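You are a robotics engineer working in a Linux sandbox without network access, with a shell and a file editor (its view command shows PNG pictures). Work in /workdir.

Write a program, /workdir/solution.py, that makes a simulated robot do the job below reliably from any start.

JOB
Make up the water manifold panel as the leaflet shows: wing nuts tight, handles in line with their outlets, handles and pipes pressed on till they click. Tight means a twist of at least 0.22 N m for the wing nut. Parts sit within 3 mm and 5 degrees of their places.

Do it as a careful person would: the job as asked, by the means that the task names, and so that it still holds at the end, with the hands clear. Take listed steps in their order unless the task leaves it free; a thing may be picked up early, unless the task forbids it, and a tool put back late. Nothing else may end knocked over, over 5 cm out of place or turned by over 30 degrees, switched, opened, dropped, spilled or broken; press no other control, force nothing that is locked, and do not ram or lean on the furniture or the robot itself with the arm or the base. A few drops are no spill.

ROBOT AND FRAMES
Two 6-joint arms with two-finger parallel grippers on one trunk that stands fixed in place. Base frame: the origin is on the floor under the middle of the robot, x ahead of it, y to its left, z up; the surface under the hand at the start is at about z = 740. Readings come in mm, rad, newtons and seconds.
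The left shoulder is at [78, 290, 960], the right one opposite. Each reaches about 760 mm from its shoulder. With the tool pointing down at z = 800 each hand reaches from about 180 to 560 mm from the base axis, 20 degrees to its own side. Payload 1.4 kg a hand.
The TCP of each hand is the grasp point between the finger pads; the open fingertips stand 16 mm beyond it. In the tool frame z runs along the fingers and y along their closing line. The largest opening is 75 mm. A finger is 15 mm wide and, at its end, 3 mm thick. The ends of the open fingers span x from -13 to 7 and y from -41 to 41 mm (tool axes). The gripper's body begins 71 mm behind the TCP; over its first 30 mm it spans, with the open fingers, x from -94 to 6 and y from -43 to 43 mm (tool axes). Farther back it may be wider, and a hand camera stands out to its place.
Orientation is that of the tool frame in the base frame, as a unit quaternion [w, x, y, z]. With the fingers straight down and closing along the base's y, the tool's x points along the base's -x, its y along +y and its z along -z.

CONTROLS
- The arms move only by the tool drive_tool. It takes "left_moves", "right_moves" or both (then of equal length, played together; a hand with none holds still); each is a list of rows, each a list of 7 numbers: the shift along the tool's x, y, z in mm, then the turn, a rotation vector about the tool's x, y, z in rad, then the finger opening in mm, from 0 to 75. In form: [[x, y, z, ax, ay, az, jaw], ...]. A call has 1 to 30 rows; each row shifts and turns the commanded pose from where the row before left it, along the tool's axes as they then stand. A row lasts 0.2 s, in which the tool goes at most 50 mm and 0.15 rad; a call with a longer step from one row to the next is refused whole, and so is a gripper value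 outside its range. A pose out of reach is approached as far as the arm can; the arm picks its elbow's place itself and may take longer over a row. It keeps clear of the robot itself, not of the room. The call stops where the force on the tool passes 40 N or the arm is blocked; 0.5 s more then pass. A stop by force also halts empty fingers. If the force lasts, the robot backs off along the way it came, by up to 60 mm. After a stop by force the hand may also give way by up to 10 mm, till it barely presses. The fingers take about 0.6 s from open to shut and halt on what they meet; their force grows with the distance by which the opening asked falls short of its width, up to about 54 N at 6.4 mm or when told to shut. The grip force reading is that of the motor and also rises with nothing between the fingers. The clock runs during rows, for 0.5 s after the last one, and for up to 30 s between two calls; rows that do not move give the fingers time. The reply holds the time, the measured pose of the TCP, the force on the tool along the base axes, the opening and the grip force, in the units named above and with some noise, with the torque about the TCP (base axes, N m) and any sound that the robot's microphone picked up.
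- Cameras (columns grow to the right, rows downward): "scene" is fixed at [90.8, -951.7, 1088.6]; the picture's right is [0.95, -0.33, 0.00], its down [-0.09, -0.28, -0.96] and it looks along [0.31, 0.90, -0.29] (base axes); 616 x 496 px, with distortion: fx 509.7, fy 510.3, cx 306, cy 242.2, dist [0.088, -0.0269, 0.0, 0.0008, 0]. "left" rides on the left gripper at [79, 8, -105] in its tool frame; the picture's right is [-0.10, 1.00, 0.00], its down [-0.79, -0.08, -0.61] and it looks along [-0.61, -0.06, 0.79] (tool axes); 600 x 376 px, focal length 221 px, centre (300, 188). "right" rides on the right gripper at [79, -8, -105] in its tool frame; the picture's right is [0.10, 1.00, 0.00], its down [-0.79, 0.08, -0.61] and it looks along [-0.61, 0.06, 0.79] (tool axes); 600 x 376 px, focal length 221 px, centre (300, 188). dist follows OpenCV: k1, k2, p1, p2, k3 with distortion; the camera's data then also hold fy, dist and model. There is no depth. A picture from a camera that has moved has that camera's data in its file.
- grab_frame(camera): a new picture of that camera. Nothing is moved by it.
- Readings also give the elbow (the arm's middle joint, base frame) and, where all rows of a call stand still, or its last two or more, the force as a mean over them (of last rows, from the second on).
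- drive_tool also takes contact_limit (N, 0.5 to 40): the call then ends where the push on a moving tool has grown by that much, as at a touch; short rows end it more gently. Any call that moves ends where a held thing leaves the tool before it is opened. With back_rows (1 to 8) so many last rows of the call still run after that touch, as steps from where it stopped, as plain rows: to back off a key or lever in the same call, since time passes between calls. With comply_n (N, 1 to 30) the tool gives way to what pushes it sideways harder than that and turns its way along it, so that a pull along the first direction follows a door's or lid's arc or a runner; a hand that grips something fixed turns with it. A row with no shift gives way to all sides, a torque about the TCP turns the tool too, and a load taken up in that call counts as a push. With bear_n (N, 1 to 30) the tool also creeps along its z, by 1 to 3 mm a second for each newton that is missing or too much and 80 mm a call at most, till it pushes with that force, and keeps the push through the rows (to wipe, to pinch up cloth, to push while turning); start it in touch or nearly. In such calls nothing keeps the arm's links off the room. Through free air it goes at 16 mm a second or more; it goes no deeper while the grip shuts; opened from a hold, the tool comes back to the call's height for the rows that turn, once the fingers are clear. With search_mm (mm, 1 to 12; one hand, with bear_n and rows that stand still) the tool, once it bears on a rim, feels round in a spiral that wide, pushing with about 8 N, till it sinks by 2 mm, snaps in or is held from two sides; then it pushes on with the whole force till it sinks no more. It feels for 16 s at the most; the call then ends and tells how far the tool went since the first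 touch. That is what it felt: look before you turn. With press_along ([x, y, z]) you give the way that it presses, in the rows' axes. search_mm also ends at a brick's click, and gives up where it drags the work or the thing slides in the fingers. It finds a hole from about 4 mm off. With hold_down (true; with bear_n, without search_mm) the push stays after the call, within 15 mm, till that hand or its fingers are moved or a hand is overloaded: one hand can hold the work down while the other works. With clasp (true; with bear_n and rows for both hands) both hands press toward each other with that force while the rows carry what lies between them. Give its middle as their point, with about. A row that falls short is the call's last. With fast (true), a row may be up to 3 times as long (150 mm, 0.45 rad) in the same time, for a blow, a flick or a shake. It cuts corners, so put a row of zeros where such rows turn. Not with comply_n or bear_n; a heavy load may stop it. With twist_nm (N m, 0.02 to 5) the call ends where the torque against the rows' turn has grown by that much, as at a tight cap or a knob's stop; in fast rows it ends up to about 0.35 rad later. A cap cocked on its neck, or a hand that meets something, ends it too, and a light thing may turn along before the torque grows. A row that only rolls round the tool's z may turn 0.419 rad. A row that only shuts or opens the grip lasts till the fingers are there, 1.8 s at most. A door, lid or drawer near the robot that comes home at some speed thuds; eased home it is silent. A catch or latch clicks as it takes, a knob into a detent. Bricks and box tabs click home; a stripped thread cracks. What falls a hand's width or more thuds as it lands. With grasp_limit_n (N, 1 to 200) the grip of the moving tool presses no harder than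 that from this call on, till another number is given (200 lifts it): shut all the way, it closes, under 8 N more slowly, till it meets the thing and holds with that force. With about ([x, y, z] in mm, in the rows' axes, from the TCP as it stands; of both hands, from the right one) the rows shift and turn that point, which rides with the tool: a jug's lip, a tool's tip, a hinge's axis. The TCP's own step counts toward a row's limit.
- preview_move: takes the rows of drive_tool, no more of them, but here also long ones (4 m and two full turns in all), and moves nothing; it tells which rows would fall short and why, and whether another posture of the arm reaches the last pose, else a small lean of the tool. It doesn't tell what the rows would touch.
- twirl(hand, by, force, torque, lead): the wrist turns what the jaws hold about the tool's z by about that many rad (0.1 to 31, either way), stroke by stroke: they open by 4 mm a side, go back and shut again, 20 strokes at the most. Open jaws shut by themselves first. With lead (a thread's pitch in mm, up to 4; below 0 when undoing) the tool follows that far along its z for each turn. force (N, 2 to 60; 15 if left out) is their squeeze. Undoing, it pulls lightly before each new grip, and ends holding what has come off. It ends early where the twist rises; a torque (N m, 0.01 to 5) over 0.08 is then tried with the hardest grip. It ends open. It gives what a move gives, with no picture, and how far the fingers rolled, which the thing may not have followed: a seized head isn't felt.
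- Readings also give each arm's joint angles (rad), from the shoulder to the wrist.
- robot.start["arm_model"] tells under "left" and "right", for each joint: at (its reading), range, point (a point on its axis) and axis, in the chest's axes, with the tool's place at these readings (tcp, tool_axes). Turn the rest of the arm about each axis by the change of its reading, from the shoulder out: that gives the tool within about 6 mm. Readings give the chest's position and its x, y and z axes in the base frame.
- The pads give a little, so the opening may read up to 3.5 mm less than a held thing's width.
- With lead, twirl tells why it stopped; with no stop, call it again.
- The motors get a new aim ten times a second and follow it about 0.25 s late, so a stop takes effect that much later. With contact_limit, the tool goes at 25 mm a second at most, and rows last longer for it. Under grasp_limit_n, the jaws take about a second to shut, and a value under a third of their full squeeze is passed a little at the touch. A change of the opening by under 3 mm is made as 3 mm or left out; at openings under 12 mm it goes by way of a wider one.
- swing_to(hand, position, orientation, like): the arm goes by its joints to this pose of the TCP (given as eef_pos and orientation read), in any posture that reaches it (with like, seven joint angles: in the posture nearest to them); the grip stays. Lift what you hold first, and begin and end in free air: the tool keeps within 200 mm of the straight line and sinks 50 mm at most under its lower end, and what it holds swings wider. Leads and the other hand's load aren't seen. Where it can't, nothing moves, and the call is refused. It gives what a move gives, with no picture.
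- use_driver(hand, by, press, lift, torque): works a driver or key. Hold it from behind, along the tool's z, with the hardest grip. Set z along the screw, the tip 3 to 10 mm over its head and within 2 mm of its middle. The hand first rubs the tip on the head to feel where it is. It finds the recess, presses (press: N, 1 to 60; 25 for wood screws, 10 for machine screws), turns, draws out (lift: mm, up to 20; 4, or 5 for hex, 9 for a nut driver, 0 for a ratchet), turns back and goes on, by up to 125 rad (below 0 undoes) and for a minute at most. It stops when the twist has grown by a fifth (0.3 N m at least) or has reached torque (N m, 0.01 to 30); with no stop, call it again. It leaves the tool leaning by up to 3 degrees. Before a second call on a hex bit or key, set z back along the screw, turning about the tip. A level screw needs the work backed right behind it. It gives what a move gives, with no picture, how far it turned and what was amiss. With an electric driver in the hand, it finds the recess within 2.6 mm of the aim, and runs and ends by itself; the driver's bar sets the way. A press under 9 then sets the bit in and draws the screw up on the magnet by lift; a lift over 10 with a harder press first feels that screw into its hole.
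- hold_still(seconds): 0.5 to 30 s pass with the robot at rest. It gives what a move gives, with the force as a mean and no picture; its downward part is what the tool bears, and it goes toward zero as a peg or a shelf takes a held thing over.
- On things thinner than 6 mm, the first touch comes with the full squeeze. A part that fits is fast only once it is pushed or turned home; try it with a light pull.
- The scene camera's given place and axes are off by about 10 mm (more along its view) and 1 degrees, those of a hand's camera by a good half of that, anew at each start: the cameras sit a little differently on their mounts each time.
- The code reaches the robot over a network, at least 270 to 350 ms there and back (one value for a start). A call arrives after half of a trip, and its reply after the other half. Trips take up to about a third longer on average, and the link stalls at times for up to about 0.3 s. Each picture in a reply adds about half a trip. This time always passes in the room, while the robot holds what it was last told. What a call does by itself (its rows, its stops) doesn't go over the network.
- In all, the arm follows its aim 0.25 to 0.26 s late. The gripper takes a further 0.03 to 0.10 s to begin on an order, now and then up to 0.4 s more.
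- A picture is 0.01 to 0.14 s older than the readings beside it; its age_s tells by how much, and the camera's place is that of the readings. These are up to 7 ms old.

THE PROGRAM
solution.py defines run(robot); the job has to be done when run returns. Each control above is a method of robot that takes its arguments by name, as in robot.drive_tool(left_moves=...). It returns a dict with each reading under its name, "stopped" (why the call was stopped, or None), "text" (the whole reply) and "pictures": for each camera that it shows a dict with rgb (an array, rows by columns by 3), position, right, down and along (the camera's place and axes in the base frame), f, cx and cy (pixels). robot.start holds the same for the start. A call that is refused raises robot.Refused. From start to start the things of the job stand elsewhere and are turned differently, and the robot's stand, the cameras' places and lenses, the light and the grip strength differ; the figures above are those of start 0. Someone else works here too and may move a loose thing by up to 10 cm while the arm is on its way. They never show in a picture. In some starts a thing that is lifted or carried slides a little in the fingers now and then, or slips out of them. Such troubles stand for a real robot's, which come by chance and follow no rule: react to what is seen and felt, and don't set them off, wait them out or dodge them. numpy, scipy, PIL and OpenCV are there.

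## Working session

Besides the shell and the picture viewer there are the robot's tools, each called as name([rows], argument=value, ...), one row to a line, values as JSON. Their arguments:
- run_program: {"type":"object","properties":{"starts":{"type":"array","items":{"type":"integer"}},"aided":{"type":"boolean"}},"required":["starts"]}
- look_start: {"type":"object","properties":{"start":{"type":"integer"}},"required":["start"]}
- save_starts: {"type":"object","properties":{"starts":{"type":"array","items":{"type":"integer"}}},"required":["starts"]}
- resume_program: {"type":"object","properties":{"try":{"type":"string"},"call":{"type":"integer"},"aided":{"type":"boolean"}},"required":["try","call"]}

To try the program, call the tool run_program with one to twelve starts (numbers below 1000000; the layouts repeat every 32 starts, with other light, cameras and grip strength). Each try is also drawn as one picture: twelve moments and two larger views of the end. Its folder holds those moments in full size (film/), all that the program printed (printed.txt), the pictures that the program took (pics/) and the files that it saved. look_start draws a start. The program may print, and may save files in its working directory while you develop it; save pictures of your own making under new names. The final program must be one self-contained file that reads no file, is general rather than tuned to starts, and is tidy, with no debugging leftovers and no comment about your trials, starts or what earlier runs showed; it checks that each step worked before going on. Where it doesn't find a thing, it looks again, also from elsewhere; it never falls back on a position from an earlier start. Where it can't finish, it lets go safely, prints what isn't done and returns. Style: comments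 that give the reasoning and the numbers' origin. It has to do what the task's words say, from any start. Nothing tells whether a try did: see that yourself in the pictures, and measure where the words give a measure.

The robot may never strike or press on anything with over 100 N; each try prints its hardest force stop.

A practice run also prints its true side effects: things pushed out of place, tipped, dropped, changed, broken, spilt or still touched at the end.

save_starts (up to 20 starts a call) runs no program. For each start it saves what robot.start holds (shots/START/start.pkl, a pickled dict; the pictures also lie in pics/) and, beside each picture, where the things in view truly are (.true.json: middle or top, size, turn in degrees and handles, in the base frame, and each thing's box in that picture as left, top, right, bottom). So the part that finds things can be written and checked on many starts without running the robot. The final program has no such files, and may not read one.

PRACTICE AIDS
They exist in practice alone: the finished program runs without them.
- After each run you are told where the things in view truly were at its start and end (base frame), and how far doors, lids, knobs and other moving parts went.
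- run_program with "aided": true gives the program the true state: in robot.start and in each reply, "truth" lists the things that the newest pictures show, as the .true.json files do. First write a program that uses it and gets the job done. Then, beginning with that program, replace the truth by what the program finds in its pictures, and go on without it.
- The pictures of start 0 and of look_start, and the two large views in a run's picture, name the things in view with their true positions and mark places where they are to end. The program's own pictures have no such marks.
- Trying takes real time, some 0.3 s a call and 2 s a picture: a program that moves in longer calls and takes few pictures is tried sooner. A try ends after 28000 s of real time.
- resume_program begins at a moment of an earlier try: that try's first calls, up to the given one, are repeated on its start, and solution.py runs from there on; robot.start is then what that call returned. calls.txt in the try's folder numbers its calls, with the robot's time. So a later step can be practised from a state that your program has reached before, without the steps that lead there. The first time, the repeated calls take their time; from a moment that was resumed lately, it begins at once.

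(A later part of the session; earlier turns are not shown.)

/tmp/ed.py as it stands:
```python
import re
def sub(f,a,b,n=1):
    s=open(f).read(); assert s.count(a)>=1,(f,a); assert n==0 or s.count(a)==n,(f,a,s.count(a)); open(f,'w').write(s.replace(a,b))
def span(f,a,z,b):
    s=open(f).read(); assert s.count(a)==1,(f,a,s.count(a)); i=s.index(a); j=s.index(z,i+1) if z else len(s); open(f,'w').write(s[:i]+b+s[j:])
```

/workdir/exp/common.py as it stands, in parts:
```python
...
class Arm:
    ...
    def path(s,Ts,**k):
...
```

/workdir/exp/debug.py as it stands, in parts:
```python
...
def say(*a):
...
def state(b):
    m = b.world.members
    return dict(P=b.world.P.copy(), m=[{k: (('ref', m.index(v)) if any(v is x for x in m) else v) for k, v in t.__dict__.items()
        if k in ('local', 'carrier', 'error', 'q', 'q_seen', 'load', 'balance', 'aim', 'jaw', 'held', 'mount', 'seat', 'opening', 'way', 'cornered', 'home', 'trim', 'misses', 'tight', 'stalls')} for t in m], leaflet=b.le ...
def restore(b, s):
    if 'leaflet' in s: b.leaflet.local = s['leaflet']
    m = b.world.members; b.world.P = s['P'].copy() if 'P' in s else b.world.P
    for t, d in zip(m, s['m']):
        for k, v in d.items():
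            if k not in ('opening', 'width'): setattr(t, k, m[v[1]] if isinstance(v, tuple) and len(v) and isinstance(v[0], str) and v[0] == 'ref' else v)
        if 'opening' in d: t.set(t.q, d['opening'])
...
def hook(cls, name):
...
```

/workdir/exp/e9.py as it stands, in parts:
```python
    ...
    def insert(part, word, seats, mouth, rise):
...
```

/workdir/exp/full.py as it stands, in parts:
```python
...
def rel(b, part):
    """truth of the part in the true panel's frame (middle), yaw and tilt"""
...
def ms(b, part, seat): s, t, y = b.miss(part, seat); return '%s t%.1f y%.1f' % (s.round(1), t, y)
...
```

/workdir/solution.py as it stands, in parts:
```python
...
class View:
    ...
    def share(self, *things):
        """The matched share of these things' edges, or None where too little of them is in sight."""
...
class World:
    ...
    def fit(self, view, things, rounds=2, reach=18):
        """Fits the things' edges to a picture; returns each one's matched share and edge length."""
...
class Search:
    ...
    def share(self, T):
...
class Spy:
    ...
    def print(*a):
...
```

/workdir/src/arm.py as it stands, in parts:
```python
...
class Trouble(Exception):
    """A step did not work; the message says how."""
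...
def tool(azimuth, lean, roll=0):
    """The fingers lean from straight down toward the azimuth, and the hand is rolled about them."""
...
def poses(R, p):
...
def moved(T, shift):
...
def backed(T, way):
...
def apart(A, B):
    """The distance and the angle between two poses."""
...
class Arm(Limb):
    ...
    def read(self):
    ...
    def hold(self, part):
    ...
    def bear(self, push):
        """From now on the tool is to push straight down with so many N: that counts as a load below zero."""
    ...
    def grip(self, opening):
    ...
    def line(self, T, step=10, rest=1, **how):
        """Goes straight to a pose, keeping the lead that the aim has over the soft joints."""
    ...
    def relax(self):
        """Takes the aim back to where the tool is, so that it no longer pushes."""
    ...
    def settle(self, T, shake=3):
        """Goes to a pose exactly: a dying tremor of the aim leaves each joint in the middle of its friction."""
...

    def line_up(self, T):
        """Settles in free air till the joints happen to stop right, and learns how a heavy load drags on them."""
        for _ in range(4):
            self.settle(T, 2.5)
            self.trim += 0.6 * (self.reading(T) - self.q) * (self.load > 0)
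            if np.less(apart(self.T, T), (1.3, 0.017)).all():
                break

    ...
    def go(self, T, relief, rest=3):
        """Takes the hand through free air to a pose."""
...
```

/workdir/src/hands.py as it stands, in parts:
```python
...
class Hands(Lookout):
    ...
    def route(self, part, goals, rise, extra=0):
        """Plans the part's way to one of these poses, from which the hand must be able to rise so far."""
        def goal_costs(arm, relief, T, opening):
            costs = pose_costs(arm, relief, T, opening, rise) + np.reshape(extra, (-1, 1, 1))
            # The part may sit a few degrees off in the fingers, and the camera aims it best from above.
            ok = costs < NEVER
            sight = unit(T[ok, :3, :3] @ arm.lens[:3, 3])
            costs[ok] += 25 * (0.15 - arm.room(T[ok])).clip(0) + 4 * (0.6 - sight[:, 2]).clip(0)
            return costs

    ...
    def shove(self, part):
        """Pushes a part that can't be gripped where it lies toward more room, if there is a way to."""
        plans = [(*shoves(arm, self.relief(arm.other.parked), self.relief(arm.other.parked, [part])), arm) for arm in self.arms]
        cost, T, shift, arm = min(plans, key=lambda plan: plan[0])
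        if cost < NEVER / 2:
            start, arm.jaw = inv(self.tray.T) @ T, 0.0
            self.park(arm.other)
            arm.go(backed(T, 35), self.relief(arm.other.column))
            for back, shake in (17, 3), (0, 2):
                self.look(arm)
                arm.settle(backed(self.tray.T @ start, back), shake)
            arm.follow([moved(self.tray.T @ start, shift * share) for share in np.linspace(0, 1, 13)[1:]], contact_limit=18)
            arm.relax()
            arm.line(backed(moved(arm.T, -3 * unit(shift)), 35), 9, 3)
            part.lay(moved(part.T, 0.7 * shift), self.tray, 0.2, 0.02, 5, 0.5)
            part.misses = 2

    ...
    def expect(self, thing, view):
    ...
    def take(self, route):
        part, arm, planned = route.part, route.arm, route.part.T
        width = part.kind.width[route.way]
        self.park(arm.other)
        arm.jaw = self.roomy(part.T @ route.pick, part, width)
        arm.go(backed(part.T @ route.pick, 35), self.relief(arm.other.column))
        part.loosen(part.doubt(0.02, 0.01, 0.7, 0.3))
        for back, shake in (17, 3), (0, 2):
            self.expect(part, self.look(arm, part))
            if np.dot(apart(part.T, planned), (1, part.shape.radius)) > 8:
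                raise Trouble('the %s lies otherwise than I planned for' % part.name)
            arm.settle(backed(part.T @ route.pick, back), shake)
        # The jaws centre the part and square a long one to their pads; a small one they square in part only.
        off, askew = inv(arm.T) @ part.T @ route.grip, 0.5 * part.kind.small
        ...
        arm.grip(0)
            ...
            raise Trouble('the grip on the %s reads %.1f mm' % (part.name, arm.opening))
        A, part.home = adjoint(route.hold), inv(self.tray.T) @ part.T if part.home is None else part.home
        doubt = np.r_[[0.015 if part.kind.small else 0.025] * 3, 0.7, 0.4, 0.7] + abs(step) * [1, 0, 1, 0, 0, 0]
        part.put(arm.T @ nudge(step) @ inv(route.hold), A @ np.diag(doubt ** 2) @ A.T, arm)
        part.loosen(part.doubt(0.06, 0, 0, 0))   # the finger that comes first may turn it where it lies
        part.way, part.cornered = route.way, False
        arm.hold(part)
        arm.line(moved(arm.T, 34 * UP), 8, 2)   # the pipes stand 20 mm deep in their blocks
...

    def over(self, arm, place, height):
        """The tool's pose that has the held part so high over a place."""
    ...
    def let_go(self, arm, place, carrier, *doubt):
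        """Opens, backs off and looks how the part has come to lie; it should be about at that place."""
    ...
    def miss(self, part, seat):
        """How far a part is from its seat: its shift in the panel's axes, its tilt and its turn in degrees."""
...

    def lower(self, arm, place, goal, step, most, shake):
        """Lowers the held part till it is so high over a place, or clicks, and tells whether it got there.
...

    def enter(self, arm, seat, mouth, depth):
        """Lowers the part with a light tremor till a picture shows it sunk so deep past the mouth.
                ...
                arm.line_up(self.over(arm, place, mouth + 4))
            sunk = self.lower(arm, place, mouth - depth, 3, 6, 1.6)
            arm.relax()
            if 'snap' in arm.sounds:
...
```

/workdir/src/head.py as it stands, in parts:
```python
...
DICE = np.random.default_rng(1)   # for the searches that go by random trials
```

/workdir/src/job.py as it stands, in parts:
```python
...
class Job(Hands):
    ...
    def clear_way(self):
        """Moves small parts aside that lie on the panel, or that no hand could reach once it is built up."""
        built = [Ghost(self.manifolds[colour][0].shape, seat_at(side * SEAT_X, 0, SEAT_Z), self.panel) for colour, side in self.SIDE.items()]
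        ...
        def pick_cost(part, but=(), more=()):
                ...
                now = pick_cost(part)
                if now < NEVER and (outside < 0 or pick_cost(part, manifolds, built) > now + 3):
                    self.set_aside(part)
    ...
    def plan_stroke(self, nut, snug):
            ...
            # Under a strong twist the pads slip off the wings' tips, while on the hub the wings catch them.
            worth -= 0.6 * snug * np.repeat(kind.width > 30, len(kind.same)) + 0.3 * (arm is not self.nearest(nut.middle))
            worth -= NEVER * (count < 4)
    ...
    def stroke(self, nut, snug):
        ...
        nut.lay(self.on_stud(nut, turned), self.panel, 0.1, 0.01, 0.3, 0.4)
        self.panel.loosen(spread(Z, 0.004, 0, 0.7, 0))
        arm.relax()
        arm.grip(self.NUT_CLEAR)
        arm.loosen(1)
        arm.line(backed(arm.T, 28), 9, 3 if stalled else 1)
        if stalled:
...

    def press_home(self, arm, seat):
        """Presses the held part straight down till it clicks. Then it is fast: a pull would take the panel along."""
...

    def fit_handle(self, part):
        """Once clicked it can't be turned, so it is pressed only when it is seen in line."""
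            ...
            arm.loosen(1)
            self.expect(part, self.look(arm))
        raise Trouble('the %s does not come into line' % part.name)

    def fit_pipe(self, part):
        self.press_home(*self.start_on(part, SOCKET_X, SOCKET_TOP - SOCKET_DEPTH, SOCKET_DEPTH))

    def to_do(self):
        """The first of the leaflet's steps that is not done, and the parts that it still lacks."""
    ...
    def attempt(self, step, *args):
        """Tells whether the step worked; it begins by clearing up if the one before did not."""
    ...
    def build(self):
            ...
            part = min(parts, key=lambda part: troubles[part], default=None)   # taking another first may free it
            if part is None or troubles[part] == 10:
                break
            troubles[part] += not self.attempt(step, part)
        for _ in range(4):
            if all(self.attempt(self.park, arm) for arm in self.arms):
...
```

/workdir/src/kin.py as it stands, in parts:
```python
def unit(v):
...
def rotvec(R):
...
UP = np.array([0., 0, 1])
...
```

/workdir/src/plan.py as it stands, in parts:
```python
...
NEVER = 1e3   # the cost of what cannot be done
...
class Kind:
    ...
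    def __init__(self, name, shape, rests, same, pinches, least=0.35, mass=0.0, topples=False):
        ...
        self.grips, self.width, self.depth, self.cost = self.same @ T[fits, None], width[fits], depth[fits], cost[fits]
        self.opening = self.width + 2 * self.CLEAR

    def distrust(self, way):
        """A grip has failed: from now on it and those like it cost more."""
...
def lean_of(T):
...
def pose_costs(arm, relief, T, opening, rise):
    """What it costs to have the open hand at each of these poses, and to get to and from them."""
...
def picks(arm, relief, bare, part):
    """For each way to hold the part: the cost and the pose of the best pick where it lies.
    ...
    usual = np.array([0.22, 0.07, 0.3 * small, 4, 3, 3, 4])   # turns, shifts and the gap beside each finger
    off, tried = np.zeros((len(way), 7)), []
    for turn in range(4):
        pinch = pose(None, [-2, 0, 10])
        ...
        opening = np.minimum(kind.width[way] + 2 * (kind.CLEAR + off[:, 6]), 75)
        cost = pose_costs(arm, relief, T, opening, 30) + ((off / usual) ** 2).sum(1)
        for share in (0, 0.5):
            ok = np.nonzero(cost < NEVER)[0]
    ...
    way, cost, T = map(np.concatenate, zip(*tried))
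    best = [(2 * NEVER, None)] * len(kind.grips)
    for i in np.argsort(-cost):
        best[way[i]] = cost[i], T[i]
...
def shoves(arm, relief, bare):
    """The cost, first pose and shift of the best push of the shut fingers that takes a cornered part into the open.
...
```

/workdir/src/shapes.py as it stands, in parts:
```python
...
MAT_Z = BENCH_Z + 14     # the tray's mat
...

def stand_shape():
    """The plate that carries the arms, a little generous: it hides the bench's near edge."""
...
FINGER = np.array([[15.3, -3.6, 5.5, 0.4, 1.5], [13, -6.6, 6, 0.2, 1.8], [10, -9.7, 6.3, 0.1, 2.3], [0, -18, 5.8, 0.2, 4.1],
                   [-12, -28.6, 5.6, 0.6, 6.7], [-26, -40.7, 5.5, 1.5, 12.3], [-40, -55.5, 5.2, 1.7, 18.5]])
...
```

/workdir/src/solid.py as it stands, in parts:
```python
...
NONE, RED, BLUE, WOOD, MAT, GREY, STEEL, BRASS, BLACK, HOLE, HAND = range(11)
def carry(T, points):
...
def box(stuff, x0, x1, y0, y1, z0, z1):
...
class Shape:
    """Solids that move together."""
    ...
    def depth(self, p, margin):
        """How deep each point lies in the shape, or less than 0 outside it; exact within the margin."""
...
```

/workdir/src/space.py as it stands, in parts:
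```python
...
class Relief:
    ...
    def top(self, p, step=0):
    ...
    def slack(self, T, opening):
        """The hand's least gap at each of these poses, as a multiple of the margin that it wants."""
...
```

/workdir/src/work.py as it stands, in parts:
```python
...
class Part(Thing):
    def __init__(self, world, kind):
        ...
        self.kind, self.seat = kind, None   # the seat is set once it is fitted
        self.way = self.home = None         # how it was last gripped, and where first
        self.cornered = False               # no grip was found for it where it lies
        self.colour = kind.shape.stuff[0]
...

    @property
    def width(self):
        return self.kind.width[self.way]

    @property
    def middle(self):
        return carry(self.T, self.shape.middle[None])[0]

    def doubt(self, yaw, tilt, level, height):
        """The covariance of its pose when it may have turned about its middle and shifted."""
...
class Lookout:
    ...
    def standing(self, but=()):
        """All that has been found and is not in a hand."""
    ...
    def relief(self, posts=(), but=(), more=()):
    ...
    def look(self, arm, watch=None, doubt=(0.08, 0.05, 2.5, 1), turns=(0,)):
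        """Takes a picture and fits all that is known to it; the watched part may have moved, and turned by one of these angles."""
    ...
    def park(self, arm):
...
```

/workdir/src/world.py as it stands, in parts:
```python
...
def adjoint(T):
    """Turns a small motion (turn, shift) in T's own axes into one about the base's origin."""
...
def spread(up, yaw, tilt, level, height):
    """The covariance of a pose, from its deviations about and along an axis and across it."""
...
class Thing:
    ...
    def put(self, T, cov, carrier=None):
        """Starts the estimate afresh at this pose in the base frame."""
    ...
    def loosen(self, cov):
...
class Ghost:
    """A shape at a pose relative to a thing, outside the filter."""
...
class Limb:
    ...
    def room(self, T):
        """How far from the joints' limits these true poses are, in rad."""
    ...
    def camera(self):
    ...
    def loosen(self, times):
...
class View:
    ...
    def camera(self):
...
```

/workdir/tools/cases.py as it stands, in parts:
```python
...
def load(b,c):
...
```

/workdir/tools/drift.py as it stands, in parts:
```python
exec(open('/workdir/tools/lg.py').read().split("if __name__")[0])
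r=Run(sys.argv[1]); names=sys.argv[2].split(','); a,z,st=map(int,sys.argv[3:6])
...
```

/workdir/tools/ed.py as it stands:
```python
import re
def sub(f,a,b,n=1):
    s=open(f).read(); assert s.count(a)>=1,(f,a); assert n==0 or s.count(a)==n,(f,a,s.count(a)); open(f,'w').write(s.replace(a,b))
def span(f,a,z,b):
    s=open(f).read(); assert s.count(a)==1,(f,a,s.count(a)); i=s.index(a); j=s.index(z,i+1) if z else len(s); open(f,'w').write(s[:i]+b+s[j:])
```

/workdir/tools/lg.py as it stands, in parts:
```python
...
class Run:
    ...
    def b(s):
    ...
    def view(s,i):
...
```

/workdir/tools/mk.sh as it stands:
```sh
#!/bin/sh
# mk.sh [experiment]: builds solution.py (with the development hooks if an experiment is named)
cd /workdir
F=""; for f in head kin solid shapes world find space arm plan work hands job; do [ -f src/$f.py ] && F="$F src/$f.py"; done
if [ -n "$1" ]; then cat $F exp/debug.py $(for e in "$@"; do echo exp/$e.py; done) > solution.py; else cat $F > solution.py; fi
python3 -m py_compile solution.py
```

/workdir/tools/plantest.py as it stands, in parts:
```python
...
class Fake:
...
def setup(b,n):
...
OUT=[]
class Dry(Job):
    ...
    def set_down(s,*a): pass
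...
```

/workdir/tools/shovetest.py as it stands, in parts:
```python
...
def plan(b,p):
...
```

```bash
cd /workdir; cat > /tmp/e1.py <<'E'
import sys; sys.path.insert(0,'/workdir/tools')
from ed import *
P,H,J,W,A='src/plan.py','src/hands.py','src/job.py','src/work.py','src/arm.py'
# picks
sub(P,"""    off, tried = np.zeros((len(way), 7)), []
""","""    # Pinched by its tips, a small part may roll on its hub, the more so under a leaning hand; beside
    # the tray it may then fall, as the bench ends 40 mm in front of that.
    rolls, exposed = abs(part.T[2, 2]) < 0.7, part.middle[2] < MAT_Z + 3
    off, tried = np.zeros((len(way), 7)), []
""")
sub(P,"""        cost = pose_costs(arm, relief, T, opening, 30) + ((off / usual) ** 2).sum(1)
""","""        risk = 25 * rolls * (lean_of(T) - 0.52).clip(0) + exposed * (3 + 10 * lean_of(T) + 3 * kind.cost[way])
        cost = pose_costs(arm, relief, T, opening, 30) + ((off / usual) ** 2).sum(1) + risk * kind.by_tips[way]
""")
sub(P,"        self.opening = self.width + 2 * self.CLEAR\n","        self.opening, self.by_tips = self.width + 2 * self.CLEAR, self.small & (self.width > 30)\n")
sub(J,"np.repeat(kind.width > 30, len(kind.same))","np.repeat(kind.by_tips, len(kind.same))")
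# part
sub(W,"""        self.way = self.home = None         # how it was last gripped, and where first
""","""        self.way = self.width = None        # how it was last gripped, and how wide it is there
        self.home = None                    # where it lay when it was first taken up
""")
sub(W,"""    @property
    def width(self):
        return self.kind.width[self.way]

""","")
sub('exp/debug.py',"'opening', 'way',","'opening', 'way', 'width',")
sub('exp/debug.py',"if k not in ('opening', 'width'):","if k not in ('opening',):")
# take
span(H,"        for back, shake in (17, 3), (0, 2):\n            self.expect(part","        A, part.home =","""        for back, approach in (17, arm.settle), (0, arm.line_up):
            self.expect(part, self.look(arm, part))
            if np.dot(apart(part.T, planned), (1, part.shape.radius)) > 8:
                raise Trouble('the %s lies otherwise than I planned for' % part.name)
            approach(backed(part.T @ route.pick, back), 2 + back / 17)
        # The jaws centre the part and square a long one to their pads; a small one they square in part only.
        off, askew = inv(arm.T) @ part.T @ route.grip, 0.5 * part.kind.small
        step = np.r_[rotvec(off[:3, :3]), off[:3, 3]] * [askew, 1, askew, 1, 0, 1]
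        arm.grip(0)
        part.way, part.width = route.way, width
        part.home = inv(self.tray.T) @ part.T if part.home is None else part.home
        if not -4 < arm.opening - width < 2:   # the pads give by up to 3.5 mm
            self.misgripped(arm, part)
            raise Trouble('the grip on the %s reads %.1f mm' % (part.name, arm.opening))
""")
sub(H,"        A, part.home = adjoint(route.hold), inv(self.tray.T) @ part.T if part.home is None else part.home\n","        A, part.cornered = adjoint(route.hold), False\n")
sub(H,"        part.way, part.cornered = route.way, False\n","")
sub(H,"    def over(self, arm, place, height):",'''    def misgripped(self, arm, part):
        """A part that has turned in the fingers near the bench's edge is kept, to be let go over the mat."""
        part.misses = 2
        part.kind.distrust(part.way)
        alone = self.relief(but=[part]).slack(moved(arm.T, 3 * UP)[None], arm.opening)[0] > 1   # nothing else is between them
        if part.exposed and alone and arm.opening > 1:
            part.put(part.T, part.doubt(0.3, 0.3, 3, 3), arm)
            part.width = arm.opening + 2
            arm.hold(part)

    def over(self, arm, place, height):''')
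sub(W,"    def doubt(self, yaw",'''    @property
    def exposed(self):
        """Whether it lies beside the tray, in front of which the bench ends after 40 mm."""
        return self.middle[2] < MAT_Z + 3

    def doubt(self, yaw''')
span(P,"    # Pinched by its tips,","    off, tried =","""    rolls = abs(part.T[2, 2]) < 0.7   # pinched by its tips it may then roll on its hub, the more so under a leaning hand
""")
sub(P,"+ exposed * (3","+ part.exposed * (3")
sub(A,"""    def line_up(self, T):
        \"\"\"Settles in free air till""","""    def line_up(self, T, shake=2.5):
        \"\"\"Settles in free air till""")
sub(A,"self.settle(T, 2.5)","self.settle(T, shake)")
# goal room
sub(H,"25 * (0.15 - arm.room(T[ok])).clip(0)","35 * (0.18 - arm.room(T[ok])).clip(0)")
# shove
sub(H,"""        plans = [(*shoves(arm, self.relief(arm.other.parked), self.relief(arm.other.parked, [part])), arm) for arm in self.arms]
""","""        brink = [Ghost(brink_shape(), np.eye(4), self.tray)]
        plans = [(*shoves(arm, *(self.relief(arm.other.parked, but, brink) for but in ([], [part]))), arm) for arm in self.arms]
""")
sub('src/shapes.py',"def stand_shape():",'''def brink_shape():
    """A low wall that stands for the bench's front edge, in the tray's axes: nothing may be pushed past it."""
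    return Shape([box(NONE, -400, -195, -600, 600, -14, -10)])


def stand_shape():''')
# lower / enter
span(H,"    def lower(self","    def enter(",'''    def lower(self, arm, local, place, goal, step, most, shake):
        """Lowers a frame that rides with the tool till it is so high over a place, or a click comes; tells whether it got there.

        Each time that it stalls, it is pushed by a step harder, up to the most, in N."""
        def height():
            return (arm.T @ local - place)[2, 3]

        push, advance = 0, 7
        limit = 39 if arm.held is None else 35   # at 40 N the robot backs off, and would take a held part along
        while height() > goal and 'snap' not in arm.sounds:
            wanted = max(height() - advance, goal - 2)
            arm.bear(push)
            arm.settle(moved(place @ inv(local), wanted * UP), shake)
            if height() - wanted > 0.4 * advance:
                spare = min(most - push, limit - arm.force)
                if spare < 2:
                    break
                push += min(step, spare)
            advance = 1.5 if push else 4
        return height() <= goal

''')
sub(H,"sunk = self.lower(arm, place, mouth - depth, 3, 6, 1.6)\n","sunk = self.lower(arm, part.local, place, mouth - depth, 3, 6, 1.6)\n            lowest = arm.T\n")
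sub(H,"""            self.expect(part, self.look(arm))
        raise Trouble('the %s does not go onto its seat' % part.name)
""","""            self.expect(part, self.look(arm))
            # A picture tells least well how far off a small thing is; the height of the rim on which it stood tells that.
            sight, excess = unit(part.middle - arm.camera[:3, 3]), (lowest @ part.local - place)[2, 3] - mouth
            if not sunk and part.shape.radius < 60 and sight[2] < -0.4:
                part.local = inv(arm.T) @ moved(part.T, 0.75 * (excess.clip(-1.2, 1.2) - excess) * sight / sight[2])
        raise Trouble('the %s does not go onto its seat' % part.name)
""")
# press
span(J,"    def press_home(self","    def fit_handle(",'''    def press(self, arm, part, seat):
        """Pushes the part straight down till it clicks. Then it is fast: a pull would take the panel along."""
        with suppress(Trouble):   # a stop by force only ends the push
            self.lower(arm, inv(arm.T) @ part.T if arm.held else self.aside, self.panel.T @ seat, -8, 7, 45, 0)
''' if 0 else '''    def press(self, arm, part, local, seat):
        """Pushes the part straight down till it clicks. Then it is fast: a pull would take the panel along."""
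        with suppress(Trouble):   # a stop by force only ends the push
            self.lower(arm, local, self.panel.T @ seat, -8, 7, 45, 0)
        self.panel.loosen(spread(Z, 0.004, 0, 0.7, 0))
        if 'snap' in arm.sounds:
            part.seat = seat

    def press_home(self, arm, seat):
        part = arm.held
        self.press(arm, part, part.local, seat)
        self.let_go(arm, self.panel.T @ seat, self.panel, 0.08, 0.015, 0.5, 1.2)
        if part.seat is None:   # the pads slide at about 25 N, and a click may take more
            self.press_on_top(part, seat)
        if part.seat is None:
            raise Trouble('the %s has not clicked' % part.name)

    def press_on_top(self, part, seat):
        """Pushes a part that stands loose on its seat with the lowest point of the shut fingers, on the middle of its top."""
        R = tool(*DICE.uniform([-np.pi, 0, -np.pi], [np.pi, 1.3, np.pi], (5000, 3)).T)
        tips = np.outer(1 - 4.5 * (6 * R[:, 2, 0]).clip(-1, 1), X) + FINGER[0, 0] * Z   # their end is 9 mm wide
        T = poses(R, carry(part.T, part.shape.corners.max(0)[None] * Z) - np.einsum('nij,nj->ni', R, tips))
        costs = np.array([pose_costs(arm, self.relief(arm.other.parked), moved(T, 6 * UP), 0, 25) +
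                          pose_costs(arm, self.relief(arm.other.parked, [part]), moved(T, -4 * UP), 0, 25) for arm in self.arms])
        if costs.min() >= NEVER:
            return
        arm, T = self.arms[costs.min(1).argmin()], T[costs.min(0).argmin()]
        local = inv(T) @ part.T
        self.park(arm.other)
        arm.go(moved(T, 25 * UP), self.relief(arm.other.column))
        arm.grip(0)
        self.expect(part, self.look(arm, part))
        shift, _, turn = self.miss(part, seat)
        if part.kind.small and abs(turn) > 2.5:
            raise Trouble('the %s has turned out of line' % part.name)
        arm.line_up(moved(part.T @ inv(local), 5 * UP))
        arm.sounds = ''
        self.press(arm, part, local @ inv(part.T) @ moved(self.panel.T @ seat, shift[2] * UP), seat)
        arm.relax()
        arm.loosen(1)
        arm.line(moved(arm.T, 28 * UP), 9, 3)
        self.expect(part, self.look(arm, part))

''')
sub(J,"""        self.panel.loosen(spread(Z, 0.004, 0, 0.7, 0))
        arm.relax()
        arm.grip(self.NUT_CLEAR)""","""        self.panel.loosen(spread(Z, 0.004, 0, 0.7, 0))
        for part in self.bars + self.manifolds[RED] + self.manifolds[BLUE]:   # they shift within their play till they are clamped
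            part.loosen(part.doubt(0.004, 0, 0.6, 0))
        arm.relax()
        arm.grip(self.NUT_CLEAR)""")
sub(J,"troubles[part] == 10:","troubles[part] >= 10:")
sub(J,"            troubles[part] += not self.attempt(step, part)\n","""            if not self.attempt(step, part):
                troubles[part] += 3 if part.local is None else 1   # to search the whole bench in vain counts more
""")
E
python3 /tmp/e1.py && sed -n '/def press(/,/def fit_handle/p' src/job.py
```

```text
    def press(self, arm, part, local, seat):
        """Pushes the part straight down till it clicks. Then it is fast: a pull would take the panel along."""
        with suppress(Trouble):   # a stop by force only ends the push
            self.lower(arm, local, self.panel.T @ seat, -8, 7, 45, 0)
        self.panel.loosen(spread(Z, 0.004, 0, 0.7, 0))
        if 'snap' in arm.sounds:
            part.seat = seat

    def press_home(self, arm, seat):
        part = arm.held
        self.press(arm, part, part.local, seat)
        self.let_go(arm, self.panel.T @ seat, self.panel, 0.08, 0.015, 0.5, 1.2)
        if part.seat is None:   # the pads slide at about 25 N, and a click may take more
            self.press_on_top(part, seat)
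        if part.seat is None:
            raise Trouble('the %s has not clicked' % part.name)

    def press_on_top(self, part, seat):
        """Pushes a part that stands loose on its seat with the lowest point of the shut fingers, on the middle of its top."""
        R = tool(*DICE.uniform([-np.pi, 0, -np.pi], [np.pi, 1.3, np.pi], (5000, 3)).T)
        tips = np.outer(1 - 4.5 * (6 * R[:, 2, 0]).clip(-1, 1), X) + FINGER[0, 0] * Z   # their end is 9 mm wide
        T = poses(R, carry(part.T, part.shape.corners.max(0)[None] * Z) - np.einsum('nij,nj->ni', R, tips))
        costs = np.array([pose_costs(arm, self.relief(arm.other.parked), moved(T, 6 * UP), 0, 25) +
                          pose_costs(arm, self.relief(arm.other.parked, [part]), moved(T, -4 * UP), 0, 25) for arm in self.arms])
        if costs.min() >= NEVER:
            return
        arm, T = self.arms[costs.min(1).argmin()], T[costs.min(0).argmin()]
        local = inv(T) @ part.T
        self.park(arm.other)
        arm.go(moved(T, 25 * UP), self.relief(arm.other.column))
        arm.grip(0)
        self.expect(part, self.look(arm, part))
        shift, _, turn = self.miss(part, seat)
        if part.kind.small and abs(turn) > 2.5:
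            raise Trouble('the %s has turned out of line' % part.name)
        arm.line_up(moved(part.T @ inv(local), 5 * UP))
        arm.sounds = ''
        self.press(arm, part, local @ inv(part.T) @ moved(self.panel.T @ seat, shift[2] * UP), seat)
        arm.relax()
        arm.loosen(1)
        arm.line(moved(arm.T, 28 * UP), 9, 3)
        self.expect(part, self.look(arm, part))

    def fit_handle(self, part):
```

```bash
cd /workdir; cat > /tmp/e2.py <<'E'
import sys; sys.path.insert(0,'/workdir/tools')
from ed import *
P,H,J,W,A='src/plan.py','src/hands.py','src/job.py','src/work.py','src/arm.py'
sub(H,"for back, approach in (17, arm.settle), (0, arm.line_up):","for back, approach, shake in (17, arm.settle, 3), (0, arm.line_up, 2):")
sub(H,"back), 2 + back / 17)","back), shake)")
span(J,"    def press(self","    def fit_handle(",'''    def press(self, arm, local, place, depth):
        """Pushes straight down, by so many mm at most; tells whether it clicked."""
        with suppress(Trouble):   # a stop by force only ends the push
            self.lower(arm, local, place, -depth, 7, 45, 0)
        self.panel.loosen(spread(Z, 0.004, 0, 0.7, 0))
        return 'snap' in arm.sounds

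    def press_home(self, arm, seat):
        """Presses the held part on till it clicks. Then it is fast: a pull would take the panel along."""
        part = arm.held
        if self.press(arm, part.local, self.panel.T @ seat, 8):
            part.seat = seat
        self.let_go(arm, self.panel.T @ seat, self.panel, 0.08, 0.015, 0.5, 1.2)
        if part.seat is None:   # the pads slide at about 25 N, and a click may take more
            self.press_on_top(part, seat)
        if part.seat is None:
            raise Trouble('the %s has not clicked' % part.name)

    def press_on_top(self, part, seat):
        """Pushes a part that stands loose on its seat with the lowest point of the shut fingers, on the middle of its top."""
        R = tool(*DICE.uniform([-np.pi, 0, -np.pi], [np.pi, 1.3, np.pi], (5000, 3)).T)
        tips = np.outer(1 - 4.5 * (6 * R[:, 2, 0]).clip(-1, 1), X) + FINGER[0, 0] * Z   # their end is 9 mm wide
        T = poses(R, carry(part.T, part.shape.corners.max(0)[None] * Z) - np.einsum('nij,nj->ni', R, tips))
        costs = np.array([pose_costs(arm, self.relief(arm.other.parked), moved(T, 6 * UP), 0, 25) +
                          pose_costs(arm, self.relief(arm.other.parked, [part]), moved(T, -4 * UP), 0, 25) for arm in self.arms])
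        if costs.min() >= NEVER:
            return
        arm, T = self.arms[costs.min(1).argmin()], T[costs.min(0).argmin()]
        local, arm.sounds = inv(T) @ part.T, ''
        self.park(arm.other)
        arm.go(moved(T, 25 * UP), self.relief(arm.other.column))
        arm.grip(0)
        self.expect(part, self.look(arm, part))
        if part.kind.small and abs(self.miss(part, seat)[2]) > 2.5:
            raise Trouble('the %s has turned out of line' % part.name)
        arm.line_up(moved(part.T @ inv(local), 5 * UP))
        if self.press(arm, local, part.T, 13):   # the tips sink some way into a pipe's mouth
            part.seat = seat
        arm.relax()
        arm.loosen(1)
        arm.line(moved(arm.T, 30 * UP), 9, 3)
        self.expect(part, self.look(arm, part))

''')
E
python3 /tmp/e2.py; sh tools/mk.sh; python3 -m pyflakes solution.py 2>/dev/null | head; cat tools/plantest.py; cat > /tmp/t.py <<'E'
exec(open('/workdir/tools/lg.py').read().split("if __name__")[0])
r=Run('027_start15'); b=r.b
s=pickle.load(open(r.dir+'/mark_05.pkl','rb')); print(s['call']); P=s['P']
for i in (100,107,128,184,198):
    v=r.view(i); b.world.P=P.copy(); a=v.limb; a.loosen(1); m=b.manifolds[BLUE][0]
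    for p in b.bars+b.manifolds[RED]+b.manifolds[BLUE]: p.loosen(p.doubt(0.004,0,.6,0))
    y=m.local[1,3]; v.report=b.world.fit(v,b.standing()+[a.fingers]); print(i,'%.1f -> %.1f'%(y,m.local[1,3]),v.share(m))
E
OMP_NUM_THREADS=1 python3 /tmp/t.py
```

```text
exec(open("/workdir/tools/lg.py").read().split("if __na"+"me")[0])
def truth_of(n):
    out={}
    for f in sorted(glob.glob(f'shots/{n}/pics/*.true.json')):
        for t in json.load(open(f))['things']: out[(t['name'],tuple(t['centre']))]=t
    return list(out.values())
Zr=lambda a: rot(UP*np.radians(a))
def true_pose(t):
    n,p,y=t['name'],np.array(t['centre']),t['yaw']; col=RED if 'red' in n or 'hot' in n else BLUE
    if 'panel' in n: return 'panel',pose(Zr(y+90),[*p[:2],BOARD_Z])
    if 'manifold' in n: k=1 if col==RED else -1; R=Zr(y+90*k); return n,pose(R,[*(p-R@[36*k,6.3,0])[:2],773])
    if 'bar' in n: return n,pose(Zr(y+90),[*p[:2],754])
    if 'handle' in n: R=Zr(y+90)@rot([np.radians(t['tilt']),0,0]); return n.replace('valve ',''),pose(R,p-R@[0,0,9])
    if 'nut' in n: R=Zr(y)@rot([np.radians(t['tilt']),0,0]); return n,pose(R,p-R@[0,0,10])
    return n.replace(' stub',''),pose(None,p-[0,0,45])
class Fake:
    Refused=KeyError
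    def __init__(s,n): s.start=pickle.load(open(f'shots/{n}/start.pkl','rb'))
def setup(b,n):
    tr=[true_pose(t) for t in truth_of(n)]; left=list(b.parts); c=spread(UP,.01,.01,1,1)
    for p in b.parts: p.local=None; p.carrier=None; p.seat=None; p.tight=False; p.misses=0
    rp=sorted([T[:3,3] for m,T in tr if m=='red pipe'],key=lambda p:p[0]); d=rp[-1]-rp[0]; R=rot(UP*np.arctan2(d[1],d[0]))
    b.tray.put(pose(R,rp[0]-R@[5,-346,0]),c); b.leaflet.local[0,3]=211
    for m,T in tr:
        if m=='panel': b.panel.put(T,c)
        elif 'pipe' not in m: p=[p for p in left if p.name==m][0]; left.remove(p); p.put(T,c)
    for s,col in ((1,BLUE),(-1,RED)):
        for p,(x,y) in zip(b.pipes[col],RACK): p.put(b.tray.T@pose(None,[x,s*y,0]),c)
OUT=[]
class Dry(Job):
    def review(s,p):
        if p.local is None: raise Trouble('hidden')
    def take(s,r):
        OUT.append('%s%.0f%s%d>%d'%(short(r.part)[-3:-2].upper(),r.cost,r.arm.hand[0],np.degrees(lean_of(r.part.T@r.pick)),np.degrees(lean_of(r.target@r.hold)))+('' if r.goal is not None else '~')) if r.cost>LIMIT else 0
        r.part.lay(r.settled,s.panel,.01,.01,1,1); s.moving=r.part
    def set_down(s,*a): pass
    def set_aside(s,p): super().set_aside(p); OUT.append('(aside)')
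    def offer(s,arm,seat,m): s.moving.seat=seat; raise StopIteration
    def tighten(s,nut):
        nut.tight=True
        tot=0;n=0
        while tot<13*np.pi and n<8:
            arm,way,grip,turns=s.plan_stroke(nut,n>2); nut.lay(s.on_stud(nut,turns[-1]),s.panel,.01,.01,1,1); tot+=turns[-1]; n+=1
            if n==3: nut.local[2,3]=53
        OUT.append('[%s %.1f w%d l%d]'%(arm.hand[0],tot/n,nut.kind.width[way],np.degrees(lean_of(nut.T@grip))))
if __name__=='__main__':
  b=None; LIMIT=float(sys.argv[2])
  for n in eval(sys.argv[1]):
    if n==14: continue
    if b is None: b=Dry(Fake(n))
    setup(b,n); OUT.clear(); t=time.time()
    b.surveyed=True; bad=[]
    while True:
        step,parts=b.to_do()
        if not parts: break
        p=parts[0]
        try: step(p)
        except StopIteration: pass
        except Trouble as e:
            if 'hidden' not in str(e): OUT.append('!!!%s %s %s'%(step.__name__,p.name,p.middle.round()))
            p.seat=pose(None,[999,0,0]); p.tight=True
    print(n,b.panel.T[:2,3].round(),'%.0fs'%(time.time()-t),' '.join(OUT),flush=True)
322
100 1.0 -> -0.0 0.5103825596647913
107 1.0 -> -0.4 0.5752748698954173
128 0.9 -> -0.5 0.3597333023317137
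184 0.8 -> -0.6 0.640358453873843
198 0.8 -> -0.3 0.5607122206694636
```

```bash
cd /workdir; export OMP_NUM_THREADS=1; (python3 tools/plantest.py 'range(0,32,2)' 9 > /tmp/pa.txt 2>&1 &) ; timeout 575 python3 tools/plantest.py 'range(1,32,2)' 9 > /tmp/pb.txt 2>&1; cat /tmp/pa.txt /tmp/pb.txt | cut -c1-220
```

```text
0 [ 440. -133.] 60s N10r19>69 [r 3.1 w37 l10] [r 2.9 w37 l10] H23r9>9~ H18r29>45~ H10r27>42~ H20r15>52~ H17l3>3~
2 [ 379. -256.] 50s (aside) (aside) [r 3.2 w37 l10] N11l18>69 [r 3.2 w37 l0]
4 [ 484. -126.] 49s (aside) [r 3.2 w14 l0] [r 1.6 w37 l19]
6 [ 391. -104.] 78s (aside) N10r28>59 [r 3.1 w37 l0] N15l3>0~ [r 3.2 w37 l0] H23r6>3~ H10l27>59 H13l3>3~
8 [547. -95.] 61s [r 1.7 w14 l19] [l 1.3 w37 l40] H18r1>3~ H13r27>42~ H26r0>0~ H21r29>45~ H14r17>52~
10 [ 436. -122.] 59s N20r12>59 [l 3.0 w37 l19] N12l10>10~ [r 3.1 w37 l0] H21l11>52~
12 [ 509. -264.] 67s [r 3.0 w37 l10] [r 3.0 w37 l10] H16r9>10~ H9r26>42~
16 [391. -97.] 60s [r 3.2 w37 l10] [r 3.1 w37 l0] !!!fit_handle blue handle [209. -40. 748.]
Traceback (most recent call last):
  File "/workdir/tools/plantest.py", line 57, in <module>
    try: step(p)
         ~~~~^^^
  File "src/job.py", line 238, in fit_handle
    arm, seat = self.start_on(part, *stem)
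                ~~~~~~~~~~~~~^^^^^^^^^^^^^
  File "src/job.py", line 187, in start_on
    arm, seat = self.bring(part, self.free(seats, part), mouth + 24)
                ~~~~~~~~~~^^^^^^^^^^^^^^^^^^^^^^^^^^^^^^^^^^^^^^^^^^
  File "src/hands.py", line 146, in bring
    route = self.route(part, self.panel.T @ np.array(seats), rise)
  File "src/hands.py", line 42, in route
    self.shove(part)
    ~~~~~~~~~~^^^^^^
  File "src/hands.py", line 53, in shove
    self.park(arm.other)
    ~~~~~~~~~^^^^^^^^^^^
  File "src/work.py", line 145, in park
    arm.go(arm.true(arm.rest), self.relief(), 0)
    ~~~~~~^^^^^^^^^^^^^^^^^^^^^^^^^^^^^^^^^^^^^^
  File "src/arm.py", line 238, in go
    self.take_aim()
    ~~~~~~~~~~~~~^^
  File "src/arm.py", line 116, in take_aim
    self._note(self.robot.swing_to(hand=self.hand, position=aim[:3, 3].tolist(), like=self.reply[self.hand + '_joint angles'],
               ^^^^^^^^^^^^^^^^^^^
AttributeError: 'Fake' object has no attribute 'swing_to'
1 [ 499. -229.] 74s B10r35>29 N13r29>59 [r 3.1 w37 l10] [r 3.0 w37 l10] H16r3>3~ H9r27>42~ H19r8>3~
3 [ 393. -240.] 52s (aside) N15r2>0~ [r 3.2 w37 l0] N14r0>0~ [r 3.1 w14 l0] H12r3>0~
5 [ 509. -185.] 81s !!!fit_bar clamp bar [ 484. -560.  760.] [r 3.1 w14 l10] [r 3.2 w37 l10] H14r0>3~ P9r50>50 P12l30>30~
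7 [ 451. -210.] 87s N12r3>50 [r 3.1 w14 l0] N13l10>10~ [r 3.2 w37 l0] H17r10>10~ H14r11>10~ H14l14>10~
9 [ 504. -108.] 50s [r 3.2 w37 l10] N14l10>10~ [r 1.6 w37 l30] H17r3>3~ H10r27>42~ H10r0>0~
11 [ 489. -181.] 64s N22r8>52~ [r 3.2 w37 l0] [r 3.2 w37 l10] H17r8>3~ H12r27>42~ H14l1>3~
13 [ 538. -225.] 77s N10r19>52~ [r 3.2 w37 l10] N14l0>0~ [r 1.6 w37 l30]
15 [ 543. -153.] 43s [r 1.4 w14 l30] N10l19>52~ [r 3.2 w37 l10] !!!fit_handle red handle [ 550. -515.  763.]
17 [ 449. -202.] 39s N20r14>52~ [r 3.2 w37 l0] N10r28>59 [r 3.2 w37 l10]
```

```bash
cd /workdir; export OMP_NUM_THREADS=1; python3 - <<'E'
import sys; sys.path.insert(0,'/workdir/tools')
from ed import *
P='src/plan.py'
sub(P,"""        risk = 25 * rolls * (lean_of(T) - 0.52).clip(0) + part.exposed * (3 + 10 * lean_of(T) + 3 * kind.cost[way])
        cost = pose_costs(arm, relief, T, opening, 30) + ((off / usual) ** 2).sum(1) + risk * kind.by_tips[way]
""","""        cost = pose_costs(arm, relief, T, opening, 30) + ((off / usual) ** 2).sum(1)
""")
sub(P,"""    rolls = abs(part.T[2, 2]) < 0.7   # pinched by its tips it may then roll on its hub, the more so under a leaning hand
""","")
sub(P,"""    best = [(2 * NEVER, None)] * len(kind.grips)
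""","""    # Pinched by its tips, a part on its side may roll on its hub: seldom under a hand that leans less than 30 degrees.
    rolls = 25 * (lean_of(T) - 0.52).clip(0) * (abs(part.T[2, 2]) < 0.7)
    cost += kind.by_tips[way] * (rolls + part.exposed * (3 + 10 * lean_of(T) + 3 * kind.cost[way]))
    best = [(2 * NEVER, None)] * len(kind.grips)
""")
sub('tools/plantest.py',"    def set_down(s,*a): pass\n","    def set_down(s,*a): pass\n    def shove(s,p): OUT.append('(shove)')\n")
sub('tools/plantest.py',"p.tight=False; p.misses=0","p.tight=False; p.misses=0; p.cornered=False")
E
(python3 tools/plantest.py '[16,18,20,22,24,26,28,30]' 9 > /tmp/pa.txt 2>&1 &) ; timeout 575 python3 tools/plantest.py 'range(19,32,2)' 9 > /tmp/pb.txt 2>&1; sleep 45; cat /tmp/pa.txt /tmp/pb.txt | cut -c1-220
```

```text
16 [391. -97.] 63s (aside) [r 3.2 w37 l10] [r 3.1 w14 l10]
18 [ 440. -190.] 53s N22r23>70 [r 3.2 w37 l10] [r 3.2 w37 l0] !!!fit_handle blue handle [ 614. -134.  758.]
20 [492. -67.] 73s [r 3.2 w37 l10] N14l10>10~ [l 1.7 w37 l30] H15r3>3~
22 [ 488. -103.] 59s [r 1.7 w37 l30] N14l0>0~ [r 3.1 w37 l10]
24 [ 540. -190.] 67s N19r22>70 [r 3.2 w37 l10] [r 1.6 w37 l30] H17r10>10~ H11r27>42~ P9l40>40~
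26 [447. -68.] 55s N11r26>59 [l 3.0 w37 l10] N15l9>10~ [r 3.2 w14 l0] H10r8>25~
28 [540. -90.] 38s [r 1.6 w37 l19] N10l19>69 [l 1.2 w37 l40] H10r42>40
19 [443. -30.] 46s N13r10>10~ [r 3.1 w37 l0] [l 3.2 w37 l10] H16r9>10~ H10r26>42~
21 [440. -90.] 58s N18r17>19~ [r 3.1 w37 l10] [r 3.1 w14 l0] H16l5>3~ H9l27>59
23 [548. -95.] 51s N9r19>69 [r 1.6 w14 l19] N10l19>69 [l 1.2 w37 l40] H15l3>3~ H9r27>42~
25 [ 489. -111.] 57s N12r0>0~ [r 3.1 w37 l0] N14l0>0~ [r 1.7 w14 l30]
27 [490. -90.] 48s [r 3.2 w37 l0] [r 1.7 w14 l40] H11r12>32~
29 [484. -45.] 68s N14r0>0~ [l 2.6 w37 l10] [r 3.0 w37 l10] H10r0>0~ H22r0>0~ H17r29>45~ H20l48>32~ H9l27>42~
31 [ 446. -269.] 54s (aside) N10r29>59 [r 3.1 w37 l10] [r 3.2 w37 l0] H9r17>52~ H10l0>0~
```

```bash
cd /workdir; export OMP_NUM_THREADS=1; python3 tools/tab.py | grep -A1 "^18 " | cut -c1-330; cat > /tmp/t.py <<'E'
import sys; sys.argv=['x']
exec(open('/workdir/tools/plantest.py').read().split("if __name__")[0])
b=Dry(Fake(18)); setup(b,18)
p=[p for p in b.handles[BLUE] if p.local is not None and p.middle[0]>600][0]
print(carry(inv(b.panel.T),p.middle[None]).round(), carry(inv(b.tray.T),p.middle[None]).round())
for k in range(3):
  for arm in b.arms:
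    o=picks(arm,b.relief(arm.other.parked),b.relief(arm.other.parked,[p]),p); i=np.argmin([c for c,_ in o]); print(arm.hand,o[i][0],p.kind.width[i],p.kind.depth[i],None if o[i][1] is None else np.degrees(lean_of(o[i][1])))
E
python3 /tmp/t.py
```

```text
18 cam [  57 1161 1302] P (440,-190,796|-90,0) H (481,-413,779|180,0) C (481,33,779|0,0) B (378,-520,760|0,0) (378,140,760|0,0) N (262,-553,748|-132,92) (315,165,764|-90,0)
     rh (290,-472,763|-93,0) (312,-406,763|114,0) (338,-522,763|-39,0) bh (563,190,763|-110,0) (614,-134,758|90,43) rp (565,155,0) (445,-535,0) (505,-535,0) (565,-535,0) 
[[174.  56. -14.]] [[174.  55.   4.]]
left 1008.1563368251882 16.0 12 52.763928418812924
right 5.709409951494629 39.6 12 27.065061937444217
left 1009.2215750308987 16.0 10 54.08797897940698
right 9.124417552319276 39.6 10 23.498193720283993
left 1013.453391708187 16.0 12 46.0581730758056
right 7.780839452169977 17.0 10 33.267098353315106
```

```bash
cd /workdir; export OMP_NUM_THREADS=1; python3 - <<'E'
import sys; sys.path.insert(0,'/workdir/tools')
from ed import *
sub('src/job.py',"pick_cost(part, manifolds, built) > now + 3)","pick_cost(part, manifolds, built) > min(now + 3, 6))")
sub('src/job.py',"or that no hand could reach once it is built up.","or so near it that they would be hard to reach once it is built up.")
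E
cat > exp/p12.py <<'E'
def p12():
    @hook(Job, 'tighten')
    def _(f, b, nut): nut.tight = True
    @hook(Job, 'press')
    def _(f, b, arm, local, place, depth):
        if arm.held is not None and len(TROUBLES) < 9:
            b.lower(arm, local, place, 1, 4, 4, 0); return 'snap' in arm.sounds
        say('POKE', arm.hand, 'lean %.0f' % np.degrees(lean_of(arm.T)), 'x up %.2f' % arm.T[2, 0]); POKE[0] = local, place
        out = f(b, arm, local, place, depth); POKE[0] = None; return out
    @hook(Arm, 'settle')
    def _(f, a, T, shake=3):
        f(a, T, shake)
        if POKE[0]: say('   at', ((a.T @ POKE[0][0] - POKE[0][1])[:3, 3]).round(1))
    @hook(Job, 'press_home')
    def _(f, b, arm, seat):
        part = arm.held; f(b, arm, seat); say('HOME', part.name, ms(b, part, seat), rel(b, part))
POKE = [None]
MORE.append(p12)
E
(python3 tools/plantest.py '[18,4]' 9 > /tmp/pa.txt 2>&1 &) ; timeout 575 python3 tools/plantest.py '[24,29]' 9 > /tmp/pb.txt 2>&1; sleep 5; cat /tmp/pa.txt /tmp/pb.txt | cut -c1-220; sh tools/mk.sh full p12
```

```text
18 [ 440. -190.] 55s H14r33>20 (aside) N24r7>10~ [r 3.2 w37 l10] [r 3.2 w37 l0] H11r17>52~
4 [ 484. -126.] 52s (aside) [r 3.2 w14 l0] [r 1.6 w37 l19]

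24 [ 540. -190.] 63s N18r38>50 [r 3.2 w37 l10] [r 1.6 w37 l30] H17r10>10~ H11r27>42~ P9l40>40~
29 [484. -45.] 65s N14r0>0~ [l 2.6 w37 l10] [r 3.0 w37 l10] H22r0>0~ H17r29>45~ H22l49>32~ H9l27>42~
```

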